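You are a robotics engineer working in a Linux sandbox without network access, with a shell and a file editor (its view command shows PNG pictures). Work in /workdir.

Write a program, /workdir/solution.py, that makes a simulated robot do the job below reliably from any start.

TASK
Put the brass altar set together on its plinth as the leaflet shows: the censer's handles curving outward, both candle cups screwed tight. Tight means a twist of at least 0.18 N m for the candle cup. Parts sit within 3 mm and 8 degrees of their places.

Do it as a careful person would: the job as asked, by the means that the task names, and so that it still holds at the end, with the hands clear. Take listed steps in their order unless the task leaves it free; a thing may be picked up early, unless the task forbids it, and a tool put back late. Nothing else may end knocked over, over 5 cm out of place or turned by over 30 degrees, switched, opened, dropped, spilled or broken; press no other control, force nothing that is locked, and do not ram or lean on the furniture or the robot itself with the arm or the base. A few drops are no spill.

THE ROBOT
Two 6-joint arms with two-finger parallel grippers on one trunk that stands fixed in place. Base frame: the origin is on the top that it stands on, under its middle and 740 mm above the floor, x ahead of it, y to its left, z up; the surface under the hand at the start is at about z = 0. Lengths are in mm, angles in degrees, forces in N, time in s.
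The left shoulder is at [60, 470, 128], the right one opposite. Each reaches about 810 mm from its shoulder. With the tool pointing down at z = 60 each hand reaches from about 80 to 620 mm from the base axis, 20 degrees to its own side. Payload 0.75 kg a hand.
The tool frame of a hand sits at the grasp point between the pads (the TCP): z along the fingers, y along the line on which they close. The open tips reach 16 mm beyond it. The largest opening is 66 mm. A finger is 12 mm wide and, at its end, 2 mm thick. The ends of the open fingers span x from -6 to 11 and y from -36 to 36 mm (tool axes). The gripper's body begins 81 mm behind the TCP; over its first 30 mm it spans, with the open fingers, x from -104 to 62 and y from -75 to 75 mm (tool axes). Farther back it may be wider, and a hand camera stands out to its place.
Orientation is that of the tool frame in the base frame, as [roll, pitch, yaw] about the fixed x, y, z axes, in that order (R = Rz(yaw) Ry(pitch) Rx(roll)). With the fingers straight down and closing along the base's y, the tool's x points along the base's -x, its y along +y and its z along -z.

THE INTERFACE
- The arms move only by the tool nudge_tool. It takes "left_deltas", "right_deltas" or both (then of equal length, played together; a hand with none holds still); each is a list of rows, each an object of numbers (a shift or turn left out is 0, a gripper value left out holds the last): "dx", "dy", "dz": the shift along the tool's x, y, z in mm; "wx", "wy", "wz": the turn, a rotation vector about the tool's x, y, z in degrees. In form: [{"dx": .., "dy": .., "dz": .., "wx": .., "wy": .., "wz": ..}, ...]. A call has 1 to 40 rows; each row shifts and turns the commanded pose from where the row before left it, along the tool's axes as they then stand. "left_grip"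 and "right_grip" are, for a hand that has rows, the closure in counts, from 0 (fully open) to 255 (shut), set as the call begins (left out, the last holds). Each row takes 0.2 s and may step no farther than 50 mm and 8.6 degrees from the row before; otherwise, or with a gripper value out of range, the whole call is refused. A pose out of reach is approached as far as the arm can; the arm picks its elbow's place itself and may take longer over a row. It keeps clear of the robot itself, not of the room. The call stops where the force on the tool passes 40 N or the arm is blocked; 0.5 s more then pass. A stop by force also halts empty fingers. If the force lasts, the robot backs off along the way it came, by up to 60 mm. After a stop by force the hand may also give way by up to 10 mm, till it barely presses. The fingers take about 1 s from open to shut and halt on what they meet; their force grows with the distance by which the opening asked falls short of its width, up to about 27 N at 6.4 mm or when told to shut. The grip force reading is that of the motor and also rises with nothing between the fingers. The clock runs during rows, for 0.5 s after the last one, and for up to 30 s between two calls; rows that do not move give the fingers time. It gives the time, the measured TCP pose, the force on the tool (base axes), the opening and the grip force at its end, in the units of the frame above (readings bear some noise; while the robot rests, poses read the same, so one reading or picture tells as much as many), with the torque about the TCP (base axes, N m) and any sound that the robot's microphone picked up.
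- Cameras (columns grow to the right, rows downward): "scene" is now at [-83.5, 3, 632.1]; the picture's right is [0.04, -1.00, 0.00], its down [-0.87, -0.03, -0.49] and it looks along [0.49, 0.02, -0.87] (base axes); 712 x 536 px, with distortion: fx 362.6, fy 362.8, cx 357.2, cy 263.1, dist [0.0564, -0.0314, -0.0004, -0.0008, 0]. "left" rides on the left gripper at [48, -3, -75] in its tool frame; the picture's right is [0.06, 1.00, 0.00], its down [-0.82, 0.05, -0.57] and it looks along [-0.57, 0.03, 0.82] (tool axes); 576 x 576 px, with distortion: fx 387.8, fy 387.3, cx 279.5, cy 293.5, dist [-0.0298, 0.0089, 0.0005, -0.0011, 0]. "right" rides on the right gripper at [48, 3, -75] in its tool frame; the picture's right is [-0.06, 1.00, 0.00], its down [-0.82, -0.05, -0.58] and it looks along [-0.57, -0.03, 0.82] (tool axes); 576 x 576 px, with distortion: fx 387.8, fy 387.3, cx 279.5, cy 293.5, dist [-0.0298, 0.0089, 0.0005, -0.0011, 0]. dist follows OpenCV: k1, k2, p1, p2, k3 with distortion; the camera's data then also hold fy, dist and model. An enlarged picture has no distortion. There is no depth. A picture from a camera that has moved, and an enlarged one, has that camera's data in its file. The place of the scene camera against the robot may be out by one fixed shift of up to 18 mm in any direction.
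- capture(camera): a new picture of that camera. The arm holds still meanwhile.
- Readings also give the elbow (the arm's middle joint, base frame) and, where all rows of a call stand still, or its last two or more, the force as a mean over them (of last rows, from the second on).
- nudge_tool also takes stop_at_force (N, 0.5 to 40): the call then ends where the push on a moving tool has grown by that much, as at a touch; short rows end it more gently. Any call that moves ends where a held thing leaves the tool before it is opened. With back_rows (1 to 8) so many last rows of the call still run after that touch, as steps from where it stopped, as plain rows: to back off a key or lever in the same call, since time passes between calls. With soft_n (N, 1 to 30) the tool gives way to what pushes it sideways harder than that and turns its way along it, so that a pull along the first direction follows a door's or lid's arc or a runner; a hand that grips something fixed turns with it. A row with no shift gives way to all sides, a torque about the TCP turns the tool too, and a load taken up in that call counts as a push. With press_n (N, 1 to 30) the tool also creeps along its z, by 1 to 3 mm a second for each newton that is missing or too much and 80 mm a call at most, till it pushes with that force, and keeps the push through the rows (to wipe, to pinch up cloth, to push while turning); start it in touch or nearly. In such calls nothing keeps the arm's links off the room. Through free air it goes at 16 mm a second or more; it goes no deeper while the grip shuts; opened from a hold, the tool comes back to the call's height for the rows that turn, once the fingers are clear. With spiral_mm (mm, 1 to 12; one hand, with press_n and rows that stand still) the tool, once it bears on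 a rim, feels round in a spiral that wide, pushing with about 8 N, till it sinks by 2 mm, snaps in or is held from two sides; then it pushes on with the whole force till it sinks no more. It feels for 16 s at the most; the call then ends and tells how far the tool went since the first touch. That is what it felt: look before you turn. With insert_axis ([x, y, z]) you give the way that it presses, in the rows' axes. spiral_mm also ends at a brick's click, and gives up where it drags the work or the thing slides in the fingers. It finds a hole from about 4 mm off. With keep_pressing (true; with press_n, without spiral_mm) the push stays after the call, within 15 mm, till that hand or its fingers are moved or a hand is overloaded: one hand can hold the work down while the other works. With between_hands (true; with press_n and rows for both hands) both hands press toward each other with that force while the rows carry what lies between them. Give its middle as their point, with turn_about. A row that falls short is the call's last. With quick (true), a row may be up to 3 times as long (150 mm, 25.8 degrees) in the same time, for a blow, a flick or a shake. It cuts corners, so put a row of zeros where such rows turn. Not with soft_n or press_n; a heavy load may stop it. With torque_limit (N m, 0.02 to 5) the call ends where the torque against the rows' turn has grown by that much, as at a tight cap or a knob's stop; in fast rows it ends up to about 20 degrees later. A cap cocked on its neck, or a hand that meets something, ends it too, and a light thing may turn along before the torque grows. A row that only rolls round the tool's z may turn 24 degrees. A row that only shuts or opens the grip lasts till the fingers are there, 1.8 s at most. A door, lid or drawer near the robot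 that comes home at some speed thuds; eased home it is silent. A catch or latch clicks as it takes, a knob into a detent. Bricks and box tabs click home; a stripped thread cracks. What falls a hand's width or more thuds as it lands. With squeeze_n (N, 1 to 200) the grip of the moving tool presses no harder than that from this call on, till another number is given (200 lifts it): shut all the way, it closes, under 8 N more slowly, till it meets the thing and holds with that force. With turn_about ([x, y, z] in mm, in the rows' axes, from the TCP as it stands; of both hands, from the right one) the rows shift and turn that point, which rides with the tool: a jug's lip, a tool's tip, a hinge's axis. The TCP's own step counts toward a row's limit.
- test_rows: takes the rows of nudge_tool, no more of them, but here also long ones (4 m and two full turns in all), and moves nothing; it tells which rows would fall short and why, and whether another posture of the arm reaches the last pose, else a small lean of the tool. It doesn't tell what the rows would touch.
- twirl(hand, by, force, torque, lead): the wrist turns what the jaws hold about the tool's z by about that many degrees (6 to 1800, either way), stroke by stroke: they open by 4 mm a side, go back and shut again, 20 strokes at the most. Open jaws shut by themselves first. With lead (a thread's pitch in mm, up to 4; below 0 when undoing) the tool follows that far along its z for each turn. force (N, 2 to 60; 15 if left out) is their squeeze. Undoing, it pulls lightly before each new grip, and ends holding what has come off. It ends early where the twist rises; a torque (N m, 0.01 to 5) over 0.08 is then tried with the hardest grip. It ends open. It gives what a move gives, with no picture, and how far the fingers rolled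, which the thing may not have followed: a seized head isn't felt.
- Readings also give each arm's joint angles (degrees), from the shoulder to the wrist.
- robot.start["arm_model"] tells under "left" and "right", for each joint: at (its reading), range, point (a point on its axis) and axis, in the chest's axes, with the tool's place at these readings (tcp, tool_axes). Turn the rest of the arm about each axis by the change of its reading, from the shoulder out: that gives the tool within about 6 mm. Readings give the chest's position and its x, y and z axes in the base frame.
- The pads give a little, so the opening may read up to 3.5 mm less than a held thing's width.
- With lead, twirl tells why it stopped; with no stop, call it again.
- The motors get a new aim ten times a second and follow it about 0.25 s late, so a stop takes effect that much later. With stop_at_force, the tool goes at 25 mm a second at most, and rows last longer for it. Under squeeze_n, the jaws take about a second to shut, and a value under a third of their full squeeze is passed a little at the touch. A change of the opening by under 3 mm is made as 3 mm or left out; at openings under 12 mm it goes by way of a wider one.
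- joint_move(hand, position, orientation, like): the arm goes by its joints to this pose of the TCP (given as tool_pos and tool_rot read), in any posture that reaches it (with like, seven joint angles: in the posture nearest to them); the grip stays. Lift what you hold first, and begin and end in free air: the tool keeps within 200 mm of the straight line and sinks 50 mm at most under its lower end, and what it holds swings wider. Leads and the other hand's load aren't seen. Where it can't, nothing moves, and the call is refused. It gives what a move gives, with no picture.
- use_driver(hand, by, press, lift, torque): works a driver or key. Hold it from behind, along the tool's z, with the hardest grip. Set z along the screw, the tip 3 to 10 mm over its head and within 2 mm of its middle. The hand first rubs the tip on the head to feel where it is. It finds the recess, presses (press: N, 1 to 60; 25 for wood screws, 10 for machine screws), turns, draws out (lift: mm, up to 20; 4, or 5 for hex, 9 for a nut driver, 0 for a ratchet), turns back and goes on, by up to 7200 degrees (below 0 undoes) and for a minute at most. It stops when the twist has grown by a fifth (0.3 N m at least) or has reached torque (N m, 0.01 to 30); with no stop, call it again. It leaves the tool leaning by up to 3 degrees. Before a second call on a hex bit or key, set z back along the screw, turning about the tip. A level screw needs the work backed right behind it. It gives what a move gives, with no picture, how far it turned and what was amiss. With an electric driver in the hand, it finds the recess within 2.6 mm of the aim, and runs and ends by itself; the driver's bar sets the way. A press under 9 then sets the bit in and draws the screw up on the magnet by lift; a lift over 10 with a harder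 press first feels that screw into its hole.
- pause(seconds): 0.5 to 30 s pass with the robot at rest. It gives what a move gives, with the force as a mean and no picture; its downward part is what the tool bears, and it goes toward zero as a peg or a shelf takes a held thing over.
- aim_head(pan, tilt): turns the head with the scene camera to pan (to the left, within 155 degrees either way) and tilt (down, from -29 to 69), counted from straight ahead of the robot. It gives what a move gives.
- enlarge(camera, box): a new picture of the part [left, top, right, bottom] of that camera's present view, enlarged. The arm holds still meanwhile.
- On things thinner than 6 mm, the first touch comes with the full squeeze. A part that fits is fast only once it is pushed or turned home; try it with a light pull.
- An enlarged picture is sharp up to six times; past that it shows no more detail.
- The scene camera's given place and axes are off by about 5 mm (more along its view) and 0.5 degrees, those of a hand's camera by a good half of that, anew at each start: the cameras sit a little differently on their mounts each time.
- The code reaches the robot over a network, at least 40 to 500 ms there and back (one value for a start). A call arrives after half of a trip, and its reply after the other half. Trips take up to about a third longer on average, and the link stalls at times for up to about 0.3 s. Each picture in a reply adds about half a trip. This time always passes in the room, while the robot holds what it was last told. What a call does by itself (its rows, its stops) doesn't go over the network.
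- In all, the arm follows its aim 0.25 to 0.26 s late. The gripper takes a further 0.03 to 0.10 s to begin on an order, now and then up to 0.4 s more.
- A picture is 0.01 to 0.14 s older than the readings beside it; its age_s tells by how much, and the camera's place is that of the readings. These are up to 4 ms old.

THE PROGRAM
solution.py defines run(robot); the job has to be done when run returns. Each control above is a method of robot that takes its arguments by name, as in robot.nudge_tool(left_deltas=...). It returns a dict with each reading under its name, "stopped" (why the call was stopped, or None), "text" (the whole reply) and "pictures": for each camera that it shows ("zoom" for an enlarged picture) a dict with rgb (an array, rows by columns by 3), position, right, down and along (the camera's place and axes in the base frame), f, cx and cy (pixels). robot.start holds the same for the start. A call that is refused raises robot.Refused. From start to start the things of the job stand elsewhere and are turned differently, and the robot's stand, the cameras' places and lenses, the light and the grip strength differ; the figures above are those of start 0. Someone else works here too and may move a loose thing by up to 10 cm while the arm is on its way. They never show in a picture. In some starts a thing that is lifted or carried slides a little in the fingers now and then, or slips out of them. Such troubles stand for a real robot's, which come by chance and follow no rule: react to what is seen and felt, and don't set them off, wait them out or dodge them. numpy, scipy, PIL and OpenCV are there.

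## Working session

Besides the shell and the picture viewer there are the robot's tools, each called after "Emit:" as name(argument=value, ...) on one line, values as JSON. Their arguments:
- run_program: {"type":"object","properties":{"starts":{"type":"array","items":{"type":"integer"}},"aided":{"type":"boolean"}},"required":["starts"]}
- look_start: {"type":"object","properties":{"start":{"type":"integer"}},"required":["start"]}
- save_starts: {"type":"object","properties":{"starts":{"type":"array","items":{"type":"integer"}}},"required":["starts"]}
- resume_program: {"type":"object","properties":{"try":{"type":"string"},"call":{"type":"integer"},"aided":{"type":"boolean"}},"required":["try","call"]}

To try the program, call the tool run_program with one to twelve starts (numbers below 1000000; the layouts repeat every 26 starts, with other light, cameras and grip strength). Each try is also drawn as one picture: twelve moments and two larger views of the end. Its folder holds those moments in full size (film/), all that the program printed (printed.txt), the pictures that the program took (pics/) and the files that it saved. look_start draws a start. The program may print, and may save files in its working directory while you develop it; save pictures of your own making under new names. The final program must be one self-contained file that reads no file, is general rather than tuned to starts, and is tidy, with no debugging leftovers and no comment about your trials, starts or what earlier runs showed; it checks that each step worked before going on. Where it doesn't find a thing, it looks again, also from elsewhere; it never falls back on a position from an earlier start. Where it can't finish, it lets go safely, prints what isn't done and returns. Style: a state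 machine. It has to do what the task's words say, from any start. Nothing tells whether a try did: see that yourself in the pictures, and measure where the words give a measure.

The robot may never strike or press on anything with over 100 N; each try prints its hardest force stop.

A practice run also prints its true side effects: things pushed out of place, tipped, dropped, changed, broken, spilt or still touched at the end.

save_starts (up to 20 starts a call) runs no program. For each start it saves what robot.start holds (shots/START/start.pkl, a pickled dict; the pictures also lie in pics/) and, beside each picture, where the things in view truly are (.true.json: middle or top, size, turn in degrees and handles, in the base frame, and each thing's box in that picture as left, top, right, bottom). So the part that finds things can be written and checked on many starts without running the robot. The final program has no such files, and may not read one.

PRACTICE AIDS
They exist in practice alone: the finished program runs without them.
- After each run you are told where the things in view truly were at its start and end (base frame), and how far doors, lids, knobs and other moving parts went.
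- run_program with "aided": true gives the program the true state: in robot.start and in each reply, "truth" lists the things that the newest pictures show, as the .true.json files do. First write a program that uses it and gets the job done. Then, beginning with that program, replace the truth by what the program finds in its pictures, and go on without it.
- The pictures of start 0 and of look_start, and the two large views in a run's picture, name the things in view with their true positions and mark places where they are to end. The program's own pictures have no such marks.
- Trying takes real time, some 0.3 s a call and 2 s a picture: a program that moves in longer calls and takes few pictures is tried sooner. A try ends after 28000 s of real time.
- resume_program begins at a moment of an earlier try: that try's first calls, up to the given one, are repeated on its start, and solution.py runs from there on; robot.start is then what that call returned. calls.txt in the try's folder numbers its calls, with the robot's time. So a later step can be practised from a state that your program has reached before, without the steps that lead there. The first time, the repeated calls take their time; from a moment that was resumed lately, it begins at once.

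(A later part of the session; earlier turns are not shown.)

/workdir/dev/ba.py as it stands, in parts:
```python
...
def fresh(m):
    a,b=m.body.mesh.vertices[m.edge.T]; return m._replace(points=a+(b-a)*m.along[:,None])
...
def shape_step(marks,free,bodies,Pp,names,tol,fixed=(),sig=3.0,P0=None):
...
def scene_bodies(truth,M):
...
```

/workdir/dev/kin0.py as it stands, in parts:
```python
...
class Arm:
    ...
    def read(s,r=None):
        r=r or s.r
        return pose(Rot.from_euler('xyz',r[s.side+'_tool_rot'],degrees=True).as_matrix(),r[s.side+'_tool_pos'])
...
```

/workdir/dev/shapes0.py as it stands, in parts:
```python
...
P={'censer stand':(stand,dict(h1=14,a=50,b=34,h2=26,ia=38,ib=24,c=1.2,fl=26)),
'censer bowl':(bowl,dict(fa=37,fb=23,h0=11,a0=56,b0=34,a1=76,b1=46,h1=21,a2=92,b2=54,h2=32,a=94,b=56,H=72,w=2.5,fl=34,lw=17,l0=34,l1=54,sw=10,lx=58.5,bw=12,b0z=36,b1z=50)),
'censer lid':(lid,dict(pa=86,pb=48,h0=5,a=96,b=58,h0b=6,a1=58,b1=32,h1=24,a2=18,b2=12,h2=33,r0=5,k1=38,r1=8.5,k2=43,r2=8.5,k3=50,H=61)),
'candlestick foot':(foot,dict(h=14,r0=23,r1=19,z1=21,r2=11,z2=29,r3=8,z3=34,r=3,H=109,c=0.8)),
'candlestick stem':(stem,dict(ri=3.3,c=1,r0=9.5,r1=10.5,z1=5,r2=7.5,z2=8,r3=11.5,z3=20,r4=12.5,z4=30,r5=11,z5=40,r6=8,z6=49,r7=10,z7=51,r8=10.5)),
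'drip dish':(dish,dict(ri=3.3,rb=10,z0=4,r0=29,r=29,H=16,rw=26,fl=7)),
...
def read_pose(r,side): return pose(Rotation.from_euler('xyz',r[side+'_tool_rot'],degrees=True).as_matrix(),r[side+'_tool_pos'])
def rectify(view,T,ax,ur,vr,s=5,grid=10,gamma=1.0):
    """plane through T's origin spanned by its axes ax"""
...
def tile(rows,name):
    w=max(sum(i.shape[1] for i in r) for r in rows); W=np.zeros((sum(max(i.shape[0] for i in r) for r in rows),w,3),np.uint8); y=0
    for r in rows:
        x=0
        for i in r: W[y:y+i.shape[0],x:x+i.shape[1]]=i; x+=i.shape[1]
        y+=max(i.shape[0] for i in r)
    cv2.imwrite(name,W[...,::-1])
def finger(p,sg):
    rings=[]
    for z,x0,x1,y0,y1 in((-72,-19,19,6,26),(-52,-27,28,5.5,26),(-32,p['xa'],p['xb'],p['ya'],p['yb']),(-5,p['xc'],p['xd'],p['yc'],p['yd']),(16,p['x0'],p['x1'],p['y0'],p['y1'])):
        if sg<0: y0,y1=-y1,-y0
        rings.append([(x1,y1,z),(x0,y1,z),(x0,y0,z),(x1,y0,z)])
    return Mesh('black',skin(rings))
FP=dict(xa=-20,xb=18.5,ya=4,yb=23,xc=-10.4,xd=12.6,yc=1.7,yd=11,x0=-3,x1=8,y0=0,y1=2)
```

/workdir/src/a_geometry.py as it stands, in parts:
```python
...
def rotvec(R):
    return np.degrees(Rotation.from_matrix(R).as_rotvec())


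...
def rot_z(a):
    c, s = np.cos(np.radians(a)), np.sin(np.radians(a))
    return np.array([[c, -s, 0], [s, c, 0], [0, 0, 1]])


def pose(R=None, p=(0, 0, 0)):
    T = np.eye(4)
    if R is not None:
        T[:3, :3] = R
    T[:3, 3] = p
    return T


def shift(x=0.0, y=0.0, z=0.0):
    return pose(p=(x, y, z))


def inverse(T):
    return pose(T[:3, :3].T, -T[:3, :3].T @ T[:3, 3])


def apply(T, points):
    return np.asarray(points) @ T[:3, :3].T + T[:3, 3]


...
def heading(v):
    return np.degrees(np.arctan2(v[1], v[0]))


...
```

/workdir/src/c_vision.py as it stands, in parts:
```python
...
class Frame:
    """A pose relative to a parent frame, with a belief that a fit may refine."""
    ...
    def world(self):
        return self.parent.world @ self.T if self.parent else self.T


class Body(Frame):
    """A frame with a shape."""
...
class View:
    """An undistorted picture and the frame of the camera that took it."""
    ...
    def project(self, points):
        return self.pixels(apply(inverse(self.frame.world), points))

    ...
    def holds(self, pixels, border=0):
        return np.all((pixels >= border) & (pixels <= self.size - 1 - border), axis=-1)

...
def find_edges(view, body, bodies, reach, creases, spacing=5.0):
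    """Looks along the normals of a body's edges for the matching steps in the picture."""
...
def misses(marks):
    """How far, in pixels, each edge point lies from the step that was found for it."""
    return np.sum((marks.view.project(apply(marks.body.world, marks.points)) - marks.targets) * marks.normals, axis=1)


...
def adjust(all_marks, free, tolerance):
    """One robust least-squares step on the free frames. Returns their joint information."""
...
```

```bash
cd /workdir/dev; cat > t5.py <<'E'
from ba import *
from PIL import Image
np.set_printoptions(precision=2,suppress=True,linewidth=160)
o5,_=pickle.load(open('/workdir/runs/005_start2/out.pkl','rb'))
o6,_=pickle.load(open('/workdir/runs/006_start2/out.pkl','rb'))
Pp,S,BT=pickle.load(open('ba1.pkl','rb')); FP,mounts=pickle.load(open('fing.pkl','rb'))
truth=json.load(open('/workdir/shots/2/pics/000_scene.true.json'))['things']
for n in P: P[n][1].update(Pp[n])
P['censer stand'][1].update(c=1.2,ia=38,ib=24); P['censer bowl'][1].update(w=2.5,H=72); P['altar plinth'][1].update(c=1.2,h=24,x=130,g=0.8,w=5,e=1.2); P['candlestick foot'][1].update(H=109,c=.8); P['censer handle'][1].update(th=12)
P0=copy.deepcopy(P)
M={n:f(p) for n,(f,p) in P.items()}
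for o in truth: o['dy']=180
B=scene_bodies(truth,M)
FM={sg:finger(FP,sg) for sg in(1,-1)}
st=[]
def station(side,r,pics,tag):
    t=Frame(read_pose(r,side),sigma=[6,6,6,3,3,3]); cam=Frame(mounts[2,side],t)
    F=[Body(FM[sg],shift(y=sg*r[side+'_opening']/2),t) for sg in(1,-1)]
    st.append((t,[View(p,cam) for p in pics],F,tag,side,r))
for i in range(0,len(o5),2): station(o5[i][1],o5[i][4],[o5[i][3],o5[i+1][3]],o5[i][2]['name'])
for tag,side,cmd,p,r in o6:
    if tag[0] in'hr': station(side,dict(r,cmd=cmd),[p],tag)
sv=[]; sf=Frame(S[-1],sigma=[15,15,15,1,1,1])
for n in('009','011','012','013'):
    p=json.load(open(f'/workdir/runs/003_start2/pics/{n}_zoom.json')); p['rgb']=np.array(Image.open(f'/workdir/runs/003_start2/pics/{n}_zoom.png'))
    sv.append(View(p,sf))
st.append((sf,sv,[],'scene',None,None))
def getmarks(views,F,reach,cr,sp=6):
    ms=[]
    for v in views:
        u=v.project(np.array([apply(b.world,b.mesh.middle) for b in B]))
        for b,x in zip(B,u):
            d=apply(inverse(v.frame.world)@b.world,b.mesh.middle)[2]
            if d<30 or not v.holds(x,-b.mesh.radius*v.focal[0]/d) or v.focal[0]/d<0.8: continue
            m=find_edges(v,b,B+F,reach,cr,sp)
            if m is not None: ms.append(m)
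    return ms
t0=time.time()
for fr,vs,F,n,side,r in st:
    for reach in(30,22,15,10,7,5):
        ms=getmarks(vs[:1] if n!='scene' else vs,F,reach,False)
        for tol in(reach,reach*.6,reach*.45): adjust(ms,[fr],tol)
print(time.time()-t0)
free=[s[0] for s in st]+B
fixed=[('censer stand','c'),('altar plinth','e'),('altar plinth','h'),('candlestick foot','H'),('candlestick foot','c')]
for it,reach in enumerate((6,5,4,3,3,2.5,2.5)):
    ms=[m for s in st for m in getmarks(s[1],s[2],reach,it>=1)]
    for tol in(reach*.6,reach*.4): C=shape_step(ms,free,B,P,list(P),tol,P0=P0,fixed=fixed)
    e=np.concatenate([misses(fresh(m))[m.outline&m.found] for m in ms]); print(it,len(e),np.median(np.abs(e)),np.median(e),time.time()-t0)
for n in P: print(n,' '.join(f'{k}={v:.2f}'+('?' if C.get((n,k),0)>.2 else '') for k,v in P[n][1].items()))
res=[]
for s in st[:-1]:
    ms=getmarks(s[1],s[2],2.5,True); H=adjust(ms,[s[0]],1.0)
    ag=sum((m.outline&m.found&(np.abs(misses(m))<1.5)).sum() for m in ms)/max(1,sum(m.outline.sum() for m in ms))
    res.append((s[3],s[4],s[5],s[0].T,ag,H))
pickle.dump(({n:P[n][1] for n in P},res,[b.T for b in B],sf.T),open('ba2.pkl','wb'))
print(np.array([r[4] for r in res]))
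V=lambda i,k=1: st[i][1][k]
a=rectify(sv[3],B[0].T@shift(z=30),(0,1),(90,175),(-40,40),8,5,.6)
a2=rectify(V(1),B[0].T@shift(z=30),(0,1),(-175,-90),(-40,40),8,5,.6)
b=rectify(V(3),B[1].T@shift(z=38),(0,1),(-40,40),(-30,30),9,5)
c=rectify(V(7),B[2].T@shift(z=54),(0,1),(-72,-40),(-16,16),20,2)
d=rectify(V(31,0),B[4].T@shift(y=6),(2,0),(-5,75),(-12,33),10,5)
e=rectify(sv[2],B[4].T@shift(y=6),(2,0),(-5,75),(-12,33),10,5)
f=rectify(V(16),pose(rot_z(heading(B[5].T[:3,3]-V(16).frame.world[:3,3])),B[5].T[:3,3]),(1,2),(-12,12),(85,115),15,5)
tile([[a,a2,c],[d,e,f],[b]],'/tmp/x.png')
E
python3 t5.py
```

```text
16.832131147384644
0 55522 0.4393942924426616 0.1073246761737677 20.944132804870605
1 56057 0.42774444985598914 0.12837171513731846 25.811811923980713
2 55896 0.42216918589723296 0.1188169108532682 30.858746767044067
3 55040 0.39585403286759036 0.10766983343284994 36.25246858596802
4 54099 0.38251763659313764 0.1082581406760598 41.38404893875122
5 53068 0.3621690633367531 0.09855777933262178 46.664777994155884
6 53053 0.355234807663528 0.09382053959330378 51.79686903953552
censer stand h1=15.45 a=48.35 b=36.28 h2=25.89 ia=37.54 ib=25.61 c=1.20 fl=25.55
censer bowl fa=33.79? fb=23.17? h0=12.67? a0=49.89? b0=34.60? a1=77.94? b1=49.97? h1=21.76? a2=94.23 b2=56.01 h2=35.23 a=94.66 b=56.56 H=71.65 w=2.12 fl=34.33 lw=16.17 l0=34.88 l1=53.94 sw=9.49 lx=59.34 bw=12.15? b0z=34.51? b1z=53.22?
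censer lid pa=84.95? pb=40.37? h0=8.79 a=96.31 b=58.14 h0b=8.81 a1=59.77? b1=36.35? h1=23.16? a2=21.40? b2=20.02? h2=29.32 r0=5.76 k1=35.43? r1=9.26 k2=39.17 r2=9.56 k3=48.03? H=61.35?
candlestick foot h=16.03 r0=24.11 r1=21.63 z1=20.61? r2=10.75 z2=27.97 r3=9.08 z3=33.48 r=2.84 H=109.00 c=0.80
candlestick stem ri=3.44 c=0.92 r0=10.50 r1=10.21 z1=3.35? r2=8.00 z2=8.06 r3=11.60 z3=17.36? r4=12.73 z4=27.49? r5=12.02 z5=37.18? r6=8.05 z6=48.16 r7=8.89? z7=50.17? r8=10.61
drip dish ri=3.25 rb=10.00? z0=4.95 r0=28.86 r=29.27 H=15.51 rw=26.59 fl=7.27
candle cup ri=5.22 c=4.01 r0=8.69 z0=12.82 r=13.16 z1=17.91 rw=10.17 fl=19.39?
censer handle t=9.03 t2=8.79 z0=16.01 w=5.71 x1=6.26 z1=45.74 x2=-5.97 z2=49.13 x3=18.58? z3=59.17? x4=9.90? z4=67.01 x5=26.00? z5=61.00 x6=24.27? z6=68.23 th=10.17
altar plinth c=1.89 h=24.00 x=129.94 g=2.01 w=5.81 e=1.20
handle block h=9.81 w=20.47 s=9.92 x=28.19
[0.92 0.88 0.56 0.95 0.67 0.72 0.79 0.91 0.86 0.66 0.96 0.92 0.85 0.9  0.89 0.94 0.81 0.92 0.82 0.76 0.85 0.96 0.72 0.75 0.91 0.77 0.86 0.87 0.95 0.85 0.11
 0.92 0.82 0.93 0.93 0.94 0.94 0.92 0.9  0.91 0.92 0.92 0.93 0.93 0.93 0.94 0.94 0.93 0.92 0.92 0.92 0.93 0.92 0.92 0.92 0.94 0.92 0.93 0.94 0.94 0.95 0.93
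 0.95 0.94 0.93 0.93 0.92 0.93 0.92 0.92 0.94 0.94 0.94 0.92 0.92 0.94 0.93 0.93 0.94 0.94 0.93 0.93 0.91 0.92 0.92 0.93 0.92 0.93 0.94 0.94 0.93 0.95 0.94
 0.95 0.95 0.94 0.93 0.94 0.93 0.93 0.92 0.95 0.93 0.93 0.93 0.93 0.86 0.65 0.87 0.86 0.8  0.79 0.85 0.88 0.84 0.75 0.9  0.81 0.85 0.92 0.8  0.88 0.84 0.74
 0.86 0.84 0.83 0.81 0.9  0.69 0.88 0.81 0.64 0.78 0.86 0.9  0.81 0.84 0.82 0.77 0.85 0.83 0.91 0.93 0.87 0.92 0.91 0.9  0.85 0.92 0.92 0.85 0.83 0.83 0.94
 0.84 0.86 0.83 0.89 0.91 0.88 0.79 0.85 0.82 0.84 0.9  0.84 0.89 0.9  0.79]
```

View /tmp/x.png

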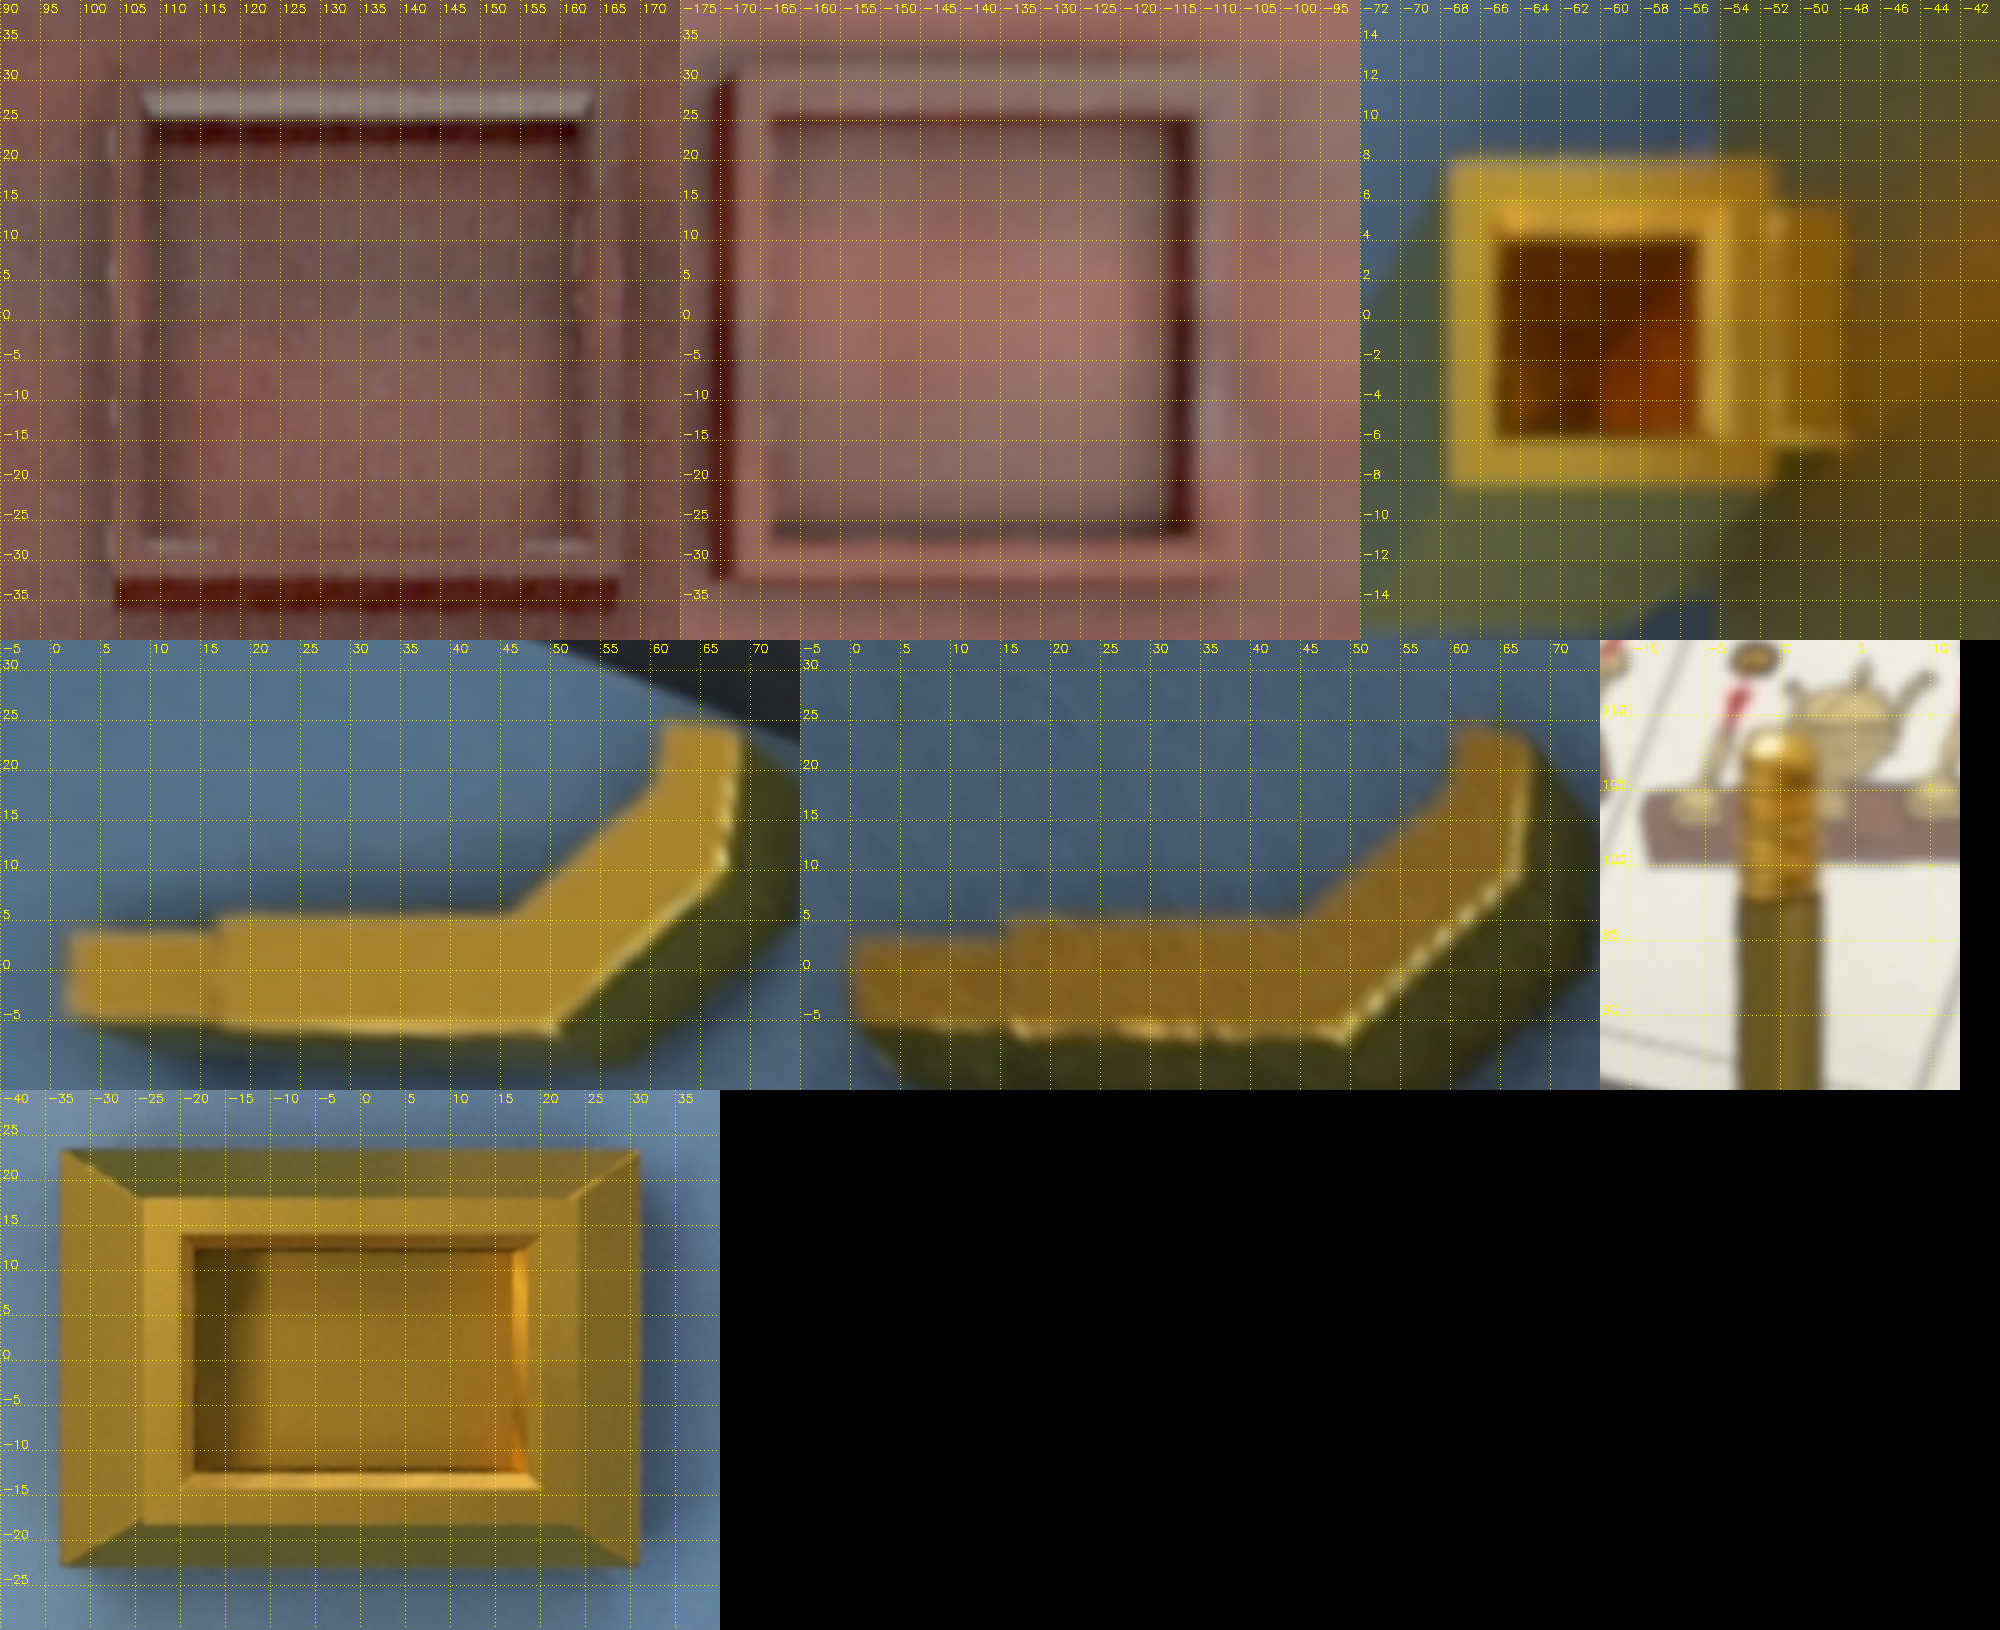

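```bash
cd /workdir/dev; python3 - <<'E'
s=open('t5.py').read()
s=s.replace("P0=copy.deepcopy(P)","""Q=pickle.load(open('ba2.pkl','rb'))[0]
for n in P: P[n][1].update(Q[n])
P['altar plinth'][1].update(c=1.5,x=135,g=0.6,w=5.5,e=2); P['censer stand'][1].update(c=1.5,ia=37,ib=25,fl=26); P['candle cup'][1].update(ri=3.2,c=1.1,r0=9,r=13.4,rw=10.5)
P['candlestick foot'][1].update(c=1.2); P['censer handle'][1].update(th=12,t=9,t2=9,w=6,x1=6,x2=-6); P['censer bowl'][1].update(fa=36,fb=24,h0=12); P['drip dish'][1].update(H=16)
P0=copy.deepcopy(P)""")
s=s.replace("('candlestick foot','c')]","('candlestick foot','c'),('candle cup','ri'),('candle cup','c'),('censer handle','th')]")
s=s.replace("open('ba2.pkl','wb')","open('ba3.pkl','wb')")
s=s[:s.index("print(np.array([r[4]")]
s+="""print(np.percentile([r[4] for r in res],[1,10,50,90]))
for n in P:
    e=np.concatenate([misses(fresh(m))[m.outline&m.found] for m in [m for s in st[::3] for m in getmarks(s[1],s[2],3,False)] if m.body.name==n]); print(n,len(e),np.percentile(e,[5,25,50,75,95]))
"""
open('t6.py','w').write(s)
E
python3 t6.py; cat > t7.py <<'E'
from ba import *
import kin0
np.set_printoptions(precision=2,suppress=True,linewidth=160)
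Pp,res,BT,sf=pickle.load(open('ba3.pkl','rb'))
for tag,side,r,T,ag,H in res:
    if tag[0] in 'hr' and len(tag)==2:
        R=read_pose(r,side); C=r['cmd']
        print(tag,'cmd-read',C[:3,3]-R[:3,3],'true-read',T[:3,3]-R[:3,3],rotvec(T[:3,:3]@R[:3,:3].T),'F',np.array(r['left_force']).round(0))
E
python3 t7.py | awk 'NR%2==1'
```

```text
15.436920642852783
0 55305 0.4340615156940316 0.10895487784156405 19.405031204223633
1 54488 0.4354592785467113 0.13810917400626846 24.278380632400513
2 54952 0.4250049316140858 0.11645270549541219 28.927579879760742
3 54566 0.4059314278232425 0.10311511019088851 33.5425865650177
4 54435 0.409136247476919 0.10905217853404822 38.24852013587952
5 55334 0.3899861939599303 0.09945320998755128 43.144104957580566
6 55209 0.38790586929268517 0.10437152600664241 48.173115730285645
censer stand h1=15.44 a=48.40 b=36.29 h2=25.89 ia=37.35 ib=25.28 c=1.50 fl=25.82
censer bowl fa=34.40? fb=23.33? h0=12.29? a0=47.56? b0=35.11? a1=79.97? b1=50.84? h1=22.34? a2=94.25 b2=55.99 h2=35.08 a=94.68 b=56.51 H=71.50 w=2.13 fl=34.16 lw=16.17 l0=34.65 l1=53.73 sw=9.51 lx=59.35 bw=12.27? b0z=34.65? b1z=53.06?
censer lid pa=84.55? pb=38.58? h0=8.98 a=96.43 b=58.22 h0b=8.98 a1=60.19? b1=36.59? h1=23.28? a2=22.39? b2=20.22? h2=29.46 r0=5.75 k1=35.56 r1=9.29 k2=39.42 r2=9.57 k3=48.29? H=61.58?
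candlestick foot h=16.03 r0=24.13 r1=21.65? z1=20.60? r2=10.74 z2=28.13 r3=9.09 z3=33.50 r=2.85 H=109.00 c=1.20
candlestick stem ri=3.44 c=0.91 r0=10.52 r1=10.22 z1=3.36? r2=8.00 z2=8.06 r3=11.59 z3=17.30? r4=12.74 z4=27.42? r5=12.04 z5=37.17? r6=8.04 z6=48.16 r7=8.87? z7=50.26? r8=10.63
drip dish ri=3.24 rb=10.00? z0=5.06 r0=28.89 r=29.30 H=15.62 rw=26.61 fl=7.37
candle cup ri=3.20 c=1.10 r0=8.71 z0=12.77 r=13.12 z1=17.86 rw=10.23 fl=18.83?
censer handle t=8.98 t2=8.91 z0=16.32 w=5.06 x1=5.81 z1=46.00 x2=-4.85 z2=49.01 x3=19.26? z3=60.08? x4=10.69? z4=66.63 x5=25.87? z5=60.32 x6=24.57? z6=67.76 th=12.00
altar plinth c=1.96 h=24.00 x=134.10 g=1.08 w=2.82 e=2.00
handle block h=9.81 w=20.49 s=9.93 x=28.20
[0.63 0.8  0.92 0.94]
censer stand 983 [-0.72 -0.24  0.04  0.36  1.09]
censer bowl 1025 [-1.25 -0.28  0.2   0.89  2.34]
censer lid 536 [-1.5  -0.41 -0.01  0.31  1.35]
candlestick foot 1441 [-0.65 -0.25  0.    0.31  0.98]
candlestick stem 1025 [-0.61 -0.15  0.08  0.48  1.56]
drip dish 981 [-0.54 -0.17  0.06  0.36  2.5 ]
candle cup 1361 [-2.4  -0.68 -0.02  0.61  2.93]
censer handle 2111 [-0.82 -0.12  0.12  0.5   2.51]
altar plinth 7065 [-0.92 -0.11  0.22  0.79  1.36]
handle block 944 [-1.35 -0.32 -0.02  0.35  0.82]
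h0 cmd-read [-1.1  0.  -3.7] true-read [ 0.72 -0.88  6.78] [0.08 1.11 2.48] F [ 0. -1.  6.]
h0 cmd-read [1.5 0.1 0.2] true-read [ 0.96 -0.64  6.47] [0.08 1.04 2.41] F [-11.   9.  -6.]
h0 cmd-read [ 2.  -0.8  0.4] true-read [ 0.33 -0.87  5.85] [0.12 0.81 2.43] F [-10.   7.  -4.]
h0 cmd-read [-0.8 -1.1 -0.1] true-read [-0.05 -0.99  5.62] [0.23 0.6  2.42] F [-8.  8. -3.]
h0 cmd-read [-3.   0.7  0.3] true-read [ 0.15 -0.9   5.79] [0.27 0.77 2.41] F [ 6. -4.  5.]
h0 cmd-read [-3.   0.5  5.2] true-read [ 0.23 -1.07  6.35] [0.29 0.86 2.44] F [ 8. -6.  3.]
h0 cmd-read [-3.2  0.   9.6] true-read [ 0.13 -1.03  6.  ] [0.28 0.8  2.46] F [ 13. -10.   3.]
h0 cmd-read [0.3 0.1 8.6] true-read [ 0.36 -1.05  6.79] [0.26 0.87 2.49] F [-4.  4. -7.]
h1 cmd-read [-1.7  2.4  7.9] true-read [-0.04 -0.97  6.51] [0.26 0.89 2.45] F [ 8. -8.  2.]
h1 cmd-read [-1.3  2.6  9.8] true-read [ 0.22 -0.7   6.32] [0.23 0.85 2.48] F [ 12. -12.   2.]
h1 cmd-read [-1.1  0.3  9.2] true-read [ 0.35 -0.76  6.34] [0.18 0.86 2.48] F [ 6. -4. -1.]
h1 cmd-read [-0.4 -2.1  8.7] true-read [ 0.09 -0.94  6.69] [0.23 0.97 2.47] F [-2.  3. -5.]
h1 cmd-read [ 1.  -1.6  5.9] true-read [ 0.11 -1.23  6.43] [0.22 0.83 2.47] F [-6.  7. -6.]
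h1 cmd-read [ 0.3 -1.6  0.6] true-read [ 0.47 -1.2   6.82] [0.19 1.01 2.45] F [-9.  8. -5.]
h1 cmd-read [-0.1  2.2  0.5] true-read [ 0.82 -0.84  6.72] [0.13 1.02 2.53] F [ 3. -3.  4.]
h2 cmd-read [0.2 1.  4.8] true-read [ 0.38 -1.09  6.71] [0.24 1.02 2.46] F [-0. -0. -1.]
h2 cmd-read [ 1.3 -0.1  6.3] true-read [ 1.02 -1.04  6.65] [0.19 0.99 2.45] F [-7.  5. -7.]
h2 cmd-read [0.6 0.  4.2] true-read [ 0.78 -0.98  6.72] [0.2  1.09 2.44] F [-4.  3. -3.]
h2 cmd-read [-0.9  1.2  0.6] true-read [ 0.91 -0.79  6.52] [0.19 1.06 2.42] F [ 6. -6.  6.]
h2 cmd-read [-1.   0.5  0.3] true-read [ 0.4  -0.84  6.37] [0.23 1.03 2.43] F [ 6. -5.  4.]
h2 cmd-read [-1.1  0.5 -0.5] true-read [ 0.4  -0.97  6.6 ] [0.19 1.03 2.45] F [ 6. -5.  5.]
h2 cmd-read [-0.6  0.   3.8] true-read [ 0.39 -0.95  6.67] [0.18 1.03 2.45] F [-2.  0. -1.]
r0 cmd-read [ 0.5 -0.1  3.1] true-read [ 0.01 -1.    6.31] [0.25 0.93 2.45] F [-5.  3. -5.]
r0 cmd-read [-0.1 -1.1  3. ] true-read [ 0.14 -1.11  6.48] [0.49 0.74 2.39] F [-4.  4. -3.]
r0 cmd-read [-0.1 -0.6  3.1] true-read [ 0.79 -0.83  6.94] [0.25 0.98 2.42] F [ 2. -0.  2.]
r0 cmd-read [0.  0.2 2.5] true-read [ 0.43 -0.66  6.7 ] [0.28 0.75 2.5 ] F [-1.  2. -1.]
r0 cmd-read [0.7 0.7 2.7] true-read [ 0.18 -1.16  6.79] [0.16 0.95 2.5 ] F [-0. -1.  1.]
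r1 cmd-read [ 1.3 -0.7  0.5] true-read [ 0.67 -0.94  6.62] [0.22 0.96 2.49] F [-11.   9.  -6.]
r1 cmd-read [-1.6  1.6  0.4] true-read [ 0.33 -1.21  6.01] [0.36 0.68 2.49] F [ 5. -6.  5.]
r1 cmd-read [-2.4  2.   9.7] true-read [ 0.08 -0.99  6.07] [0.15 0.75 2.47] F [ 12. -10.   3.]
r1 cmd-read [-2.   1.9  9.5] true-read [-0.   -0.91  6.13] [0.16 0.92 2.43] F [ 12. -10.   4.]
r1 cmd-read [ 1.1 -1.1  1.1] true-read [ 0.51 -0.96  6.92] [0.14 1.04 2.44] F [-10.   8.  -5.]
r2 cmd-read [ 1.  -0.6 -0.4] true-read [ 0.52 -0.87  6.59] [0.17 0.9  2.46] F [-10.   9.  -5.]
r2 cmd-read [ 1.1 -0.6 -0.6] true-read [ 0.63 -0.82  6.5 ] [0.15 0.93 2.44] F [-9.  8. -4.]
r2 cmd-read [ 0.6  0.1 -0.8] true-read [ 0.47 -1.1   6.56] [0.15 0.97 2.48] F [-7.  6. -4.]
r2 cmd-read [ 0.4  0.3 -0.9] true-read [ 0.77 -0.91  6.97] [0.14 1.19 2.47] F [-5.  5. -0.]
r2 cmd-read [ 0.2  0.4 -1. ] true-read [ 0.67 -0.94  6.64] [0.24 1.05 2.42] F [-2.  1.  0.]
```

```bash
cd /workdir; ls; wc -l src/*.py dev/*.py
```

```text
dev
pics
runs
shots
solution.py
src
start0
  169 src/a_geometry.py
  250 src/c_vision.py
   54 dev/ba.py
    1 dev/hello.py
   79 dev/kin0.py
   75 dev/shapes0.py
   16 dev/t1.py
   17 dev/t2.py
   50 dev/t3.py
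   56 dev/t4.py
   66 dev/t5.py
   63 dev/t6.py
    8 dev/t7.py
  904 total
```

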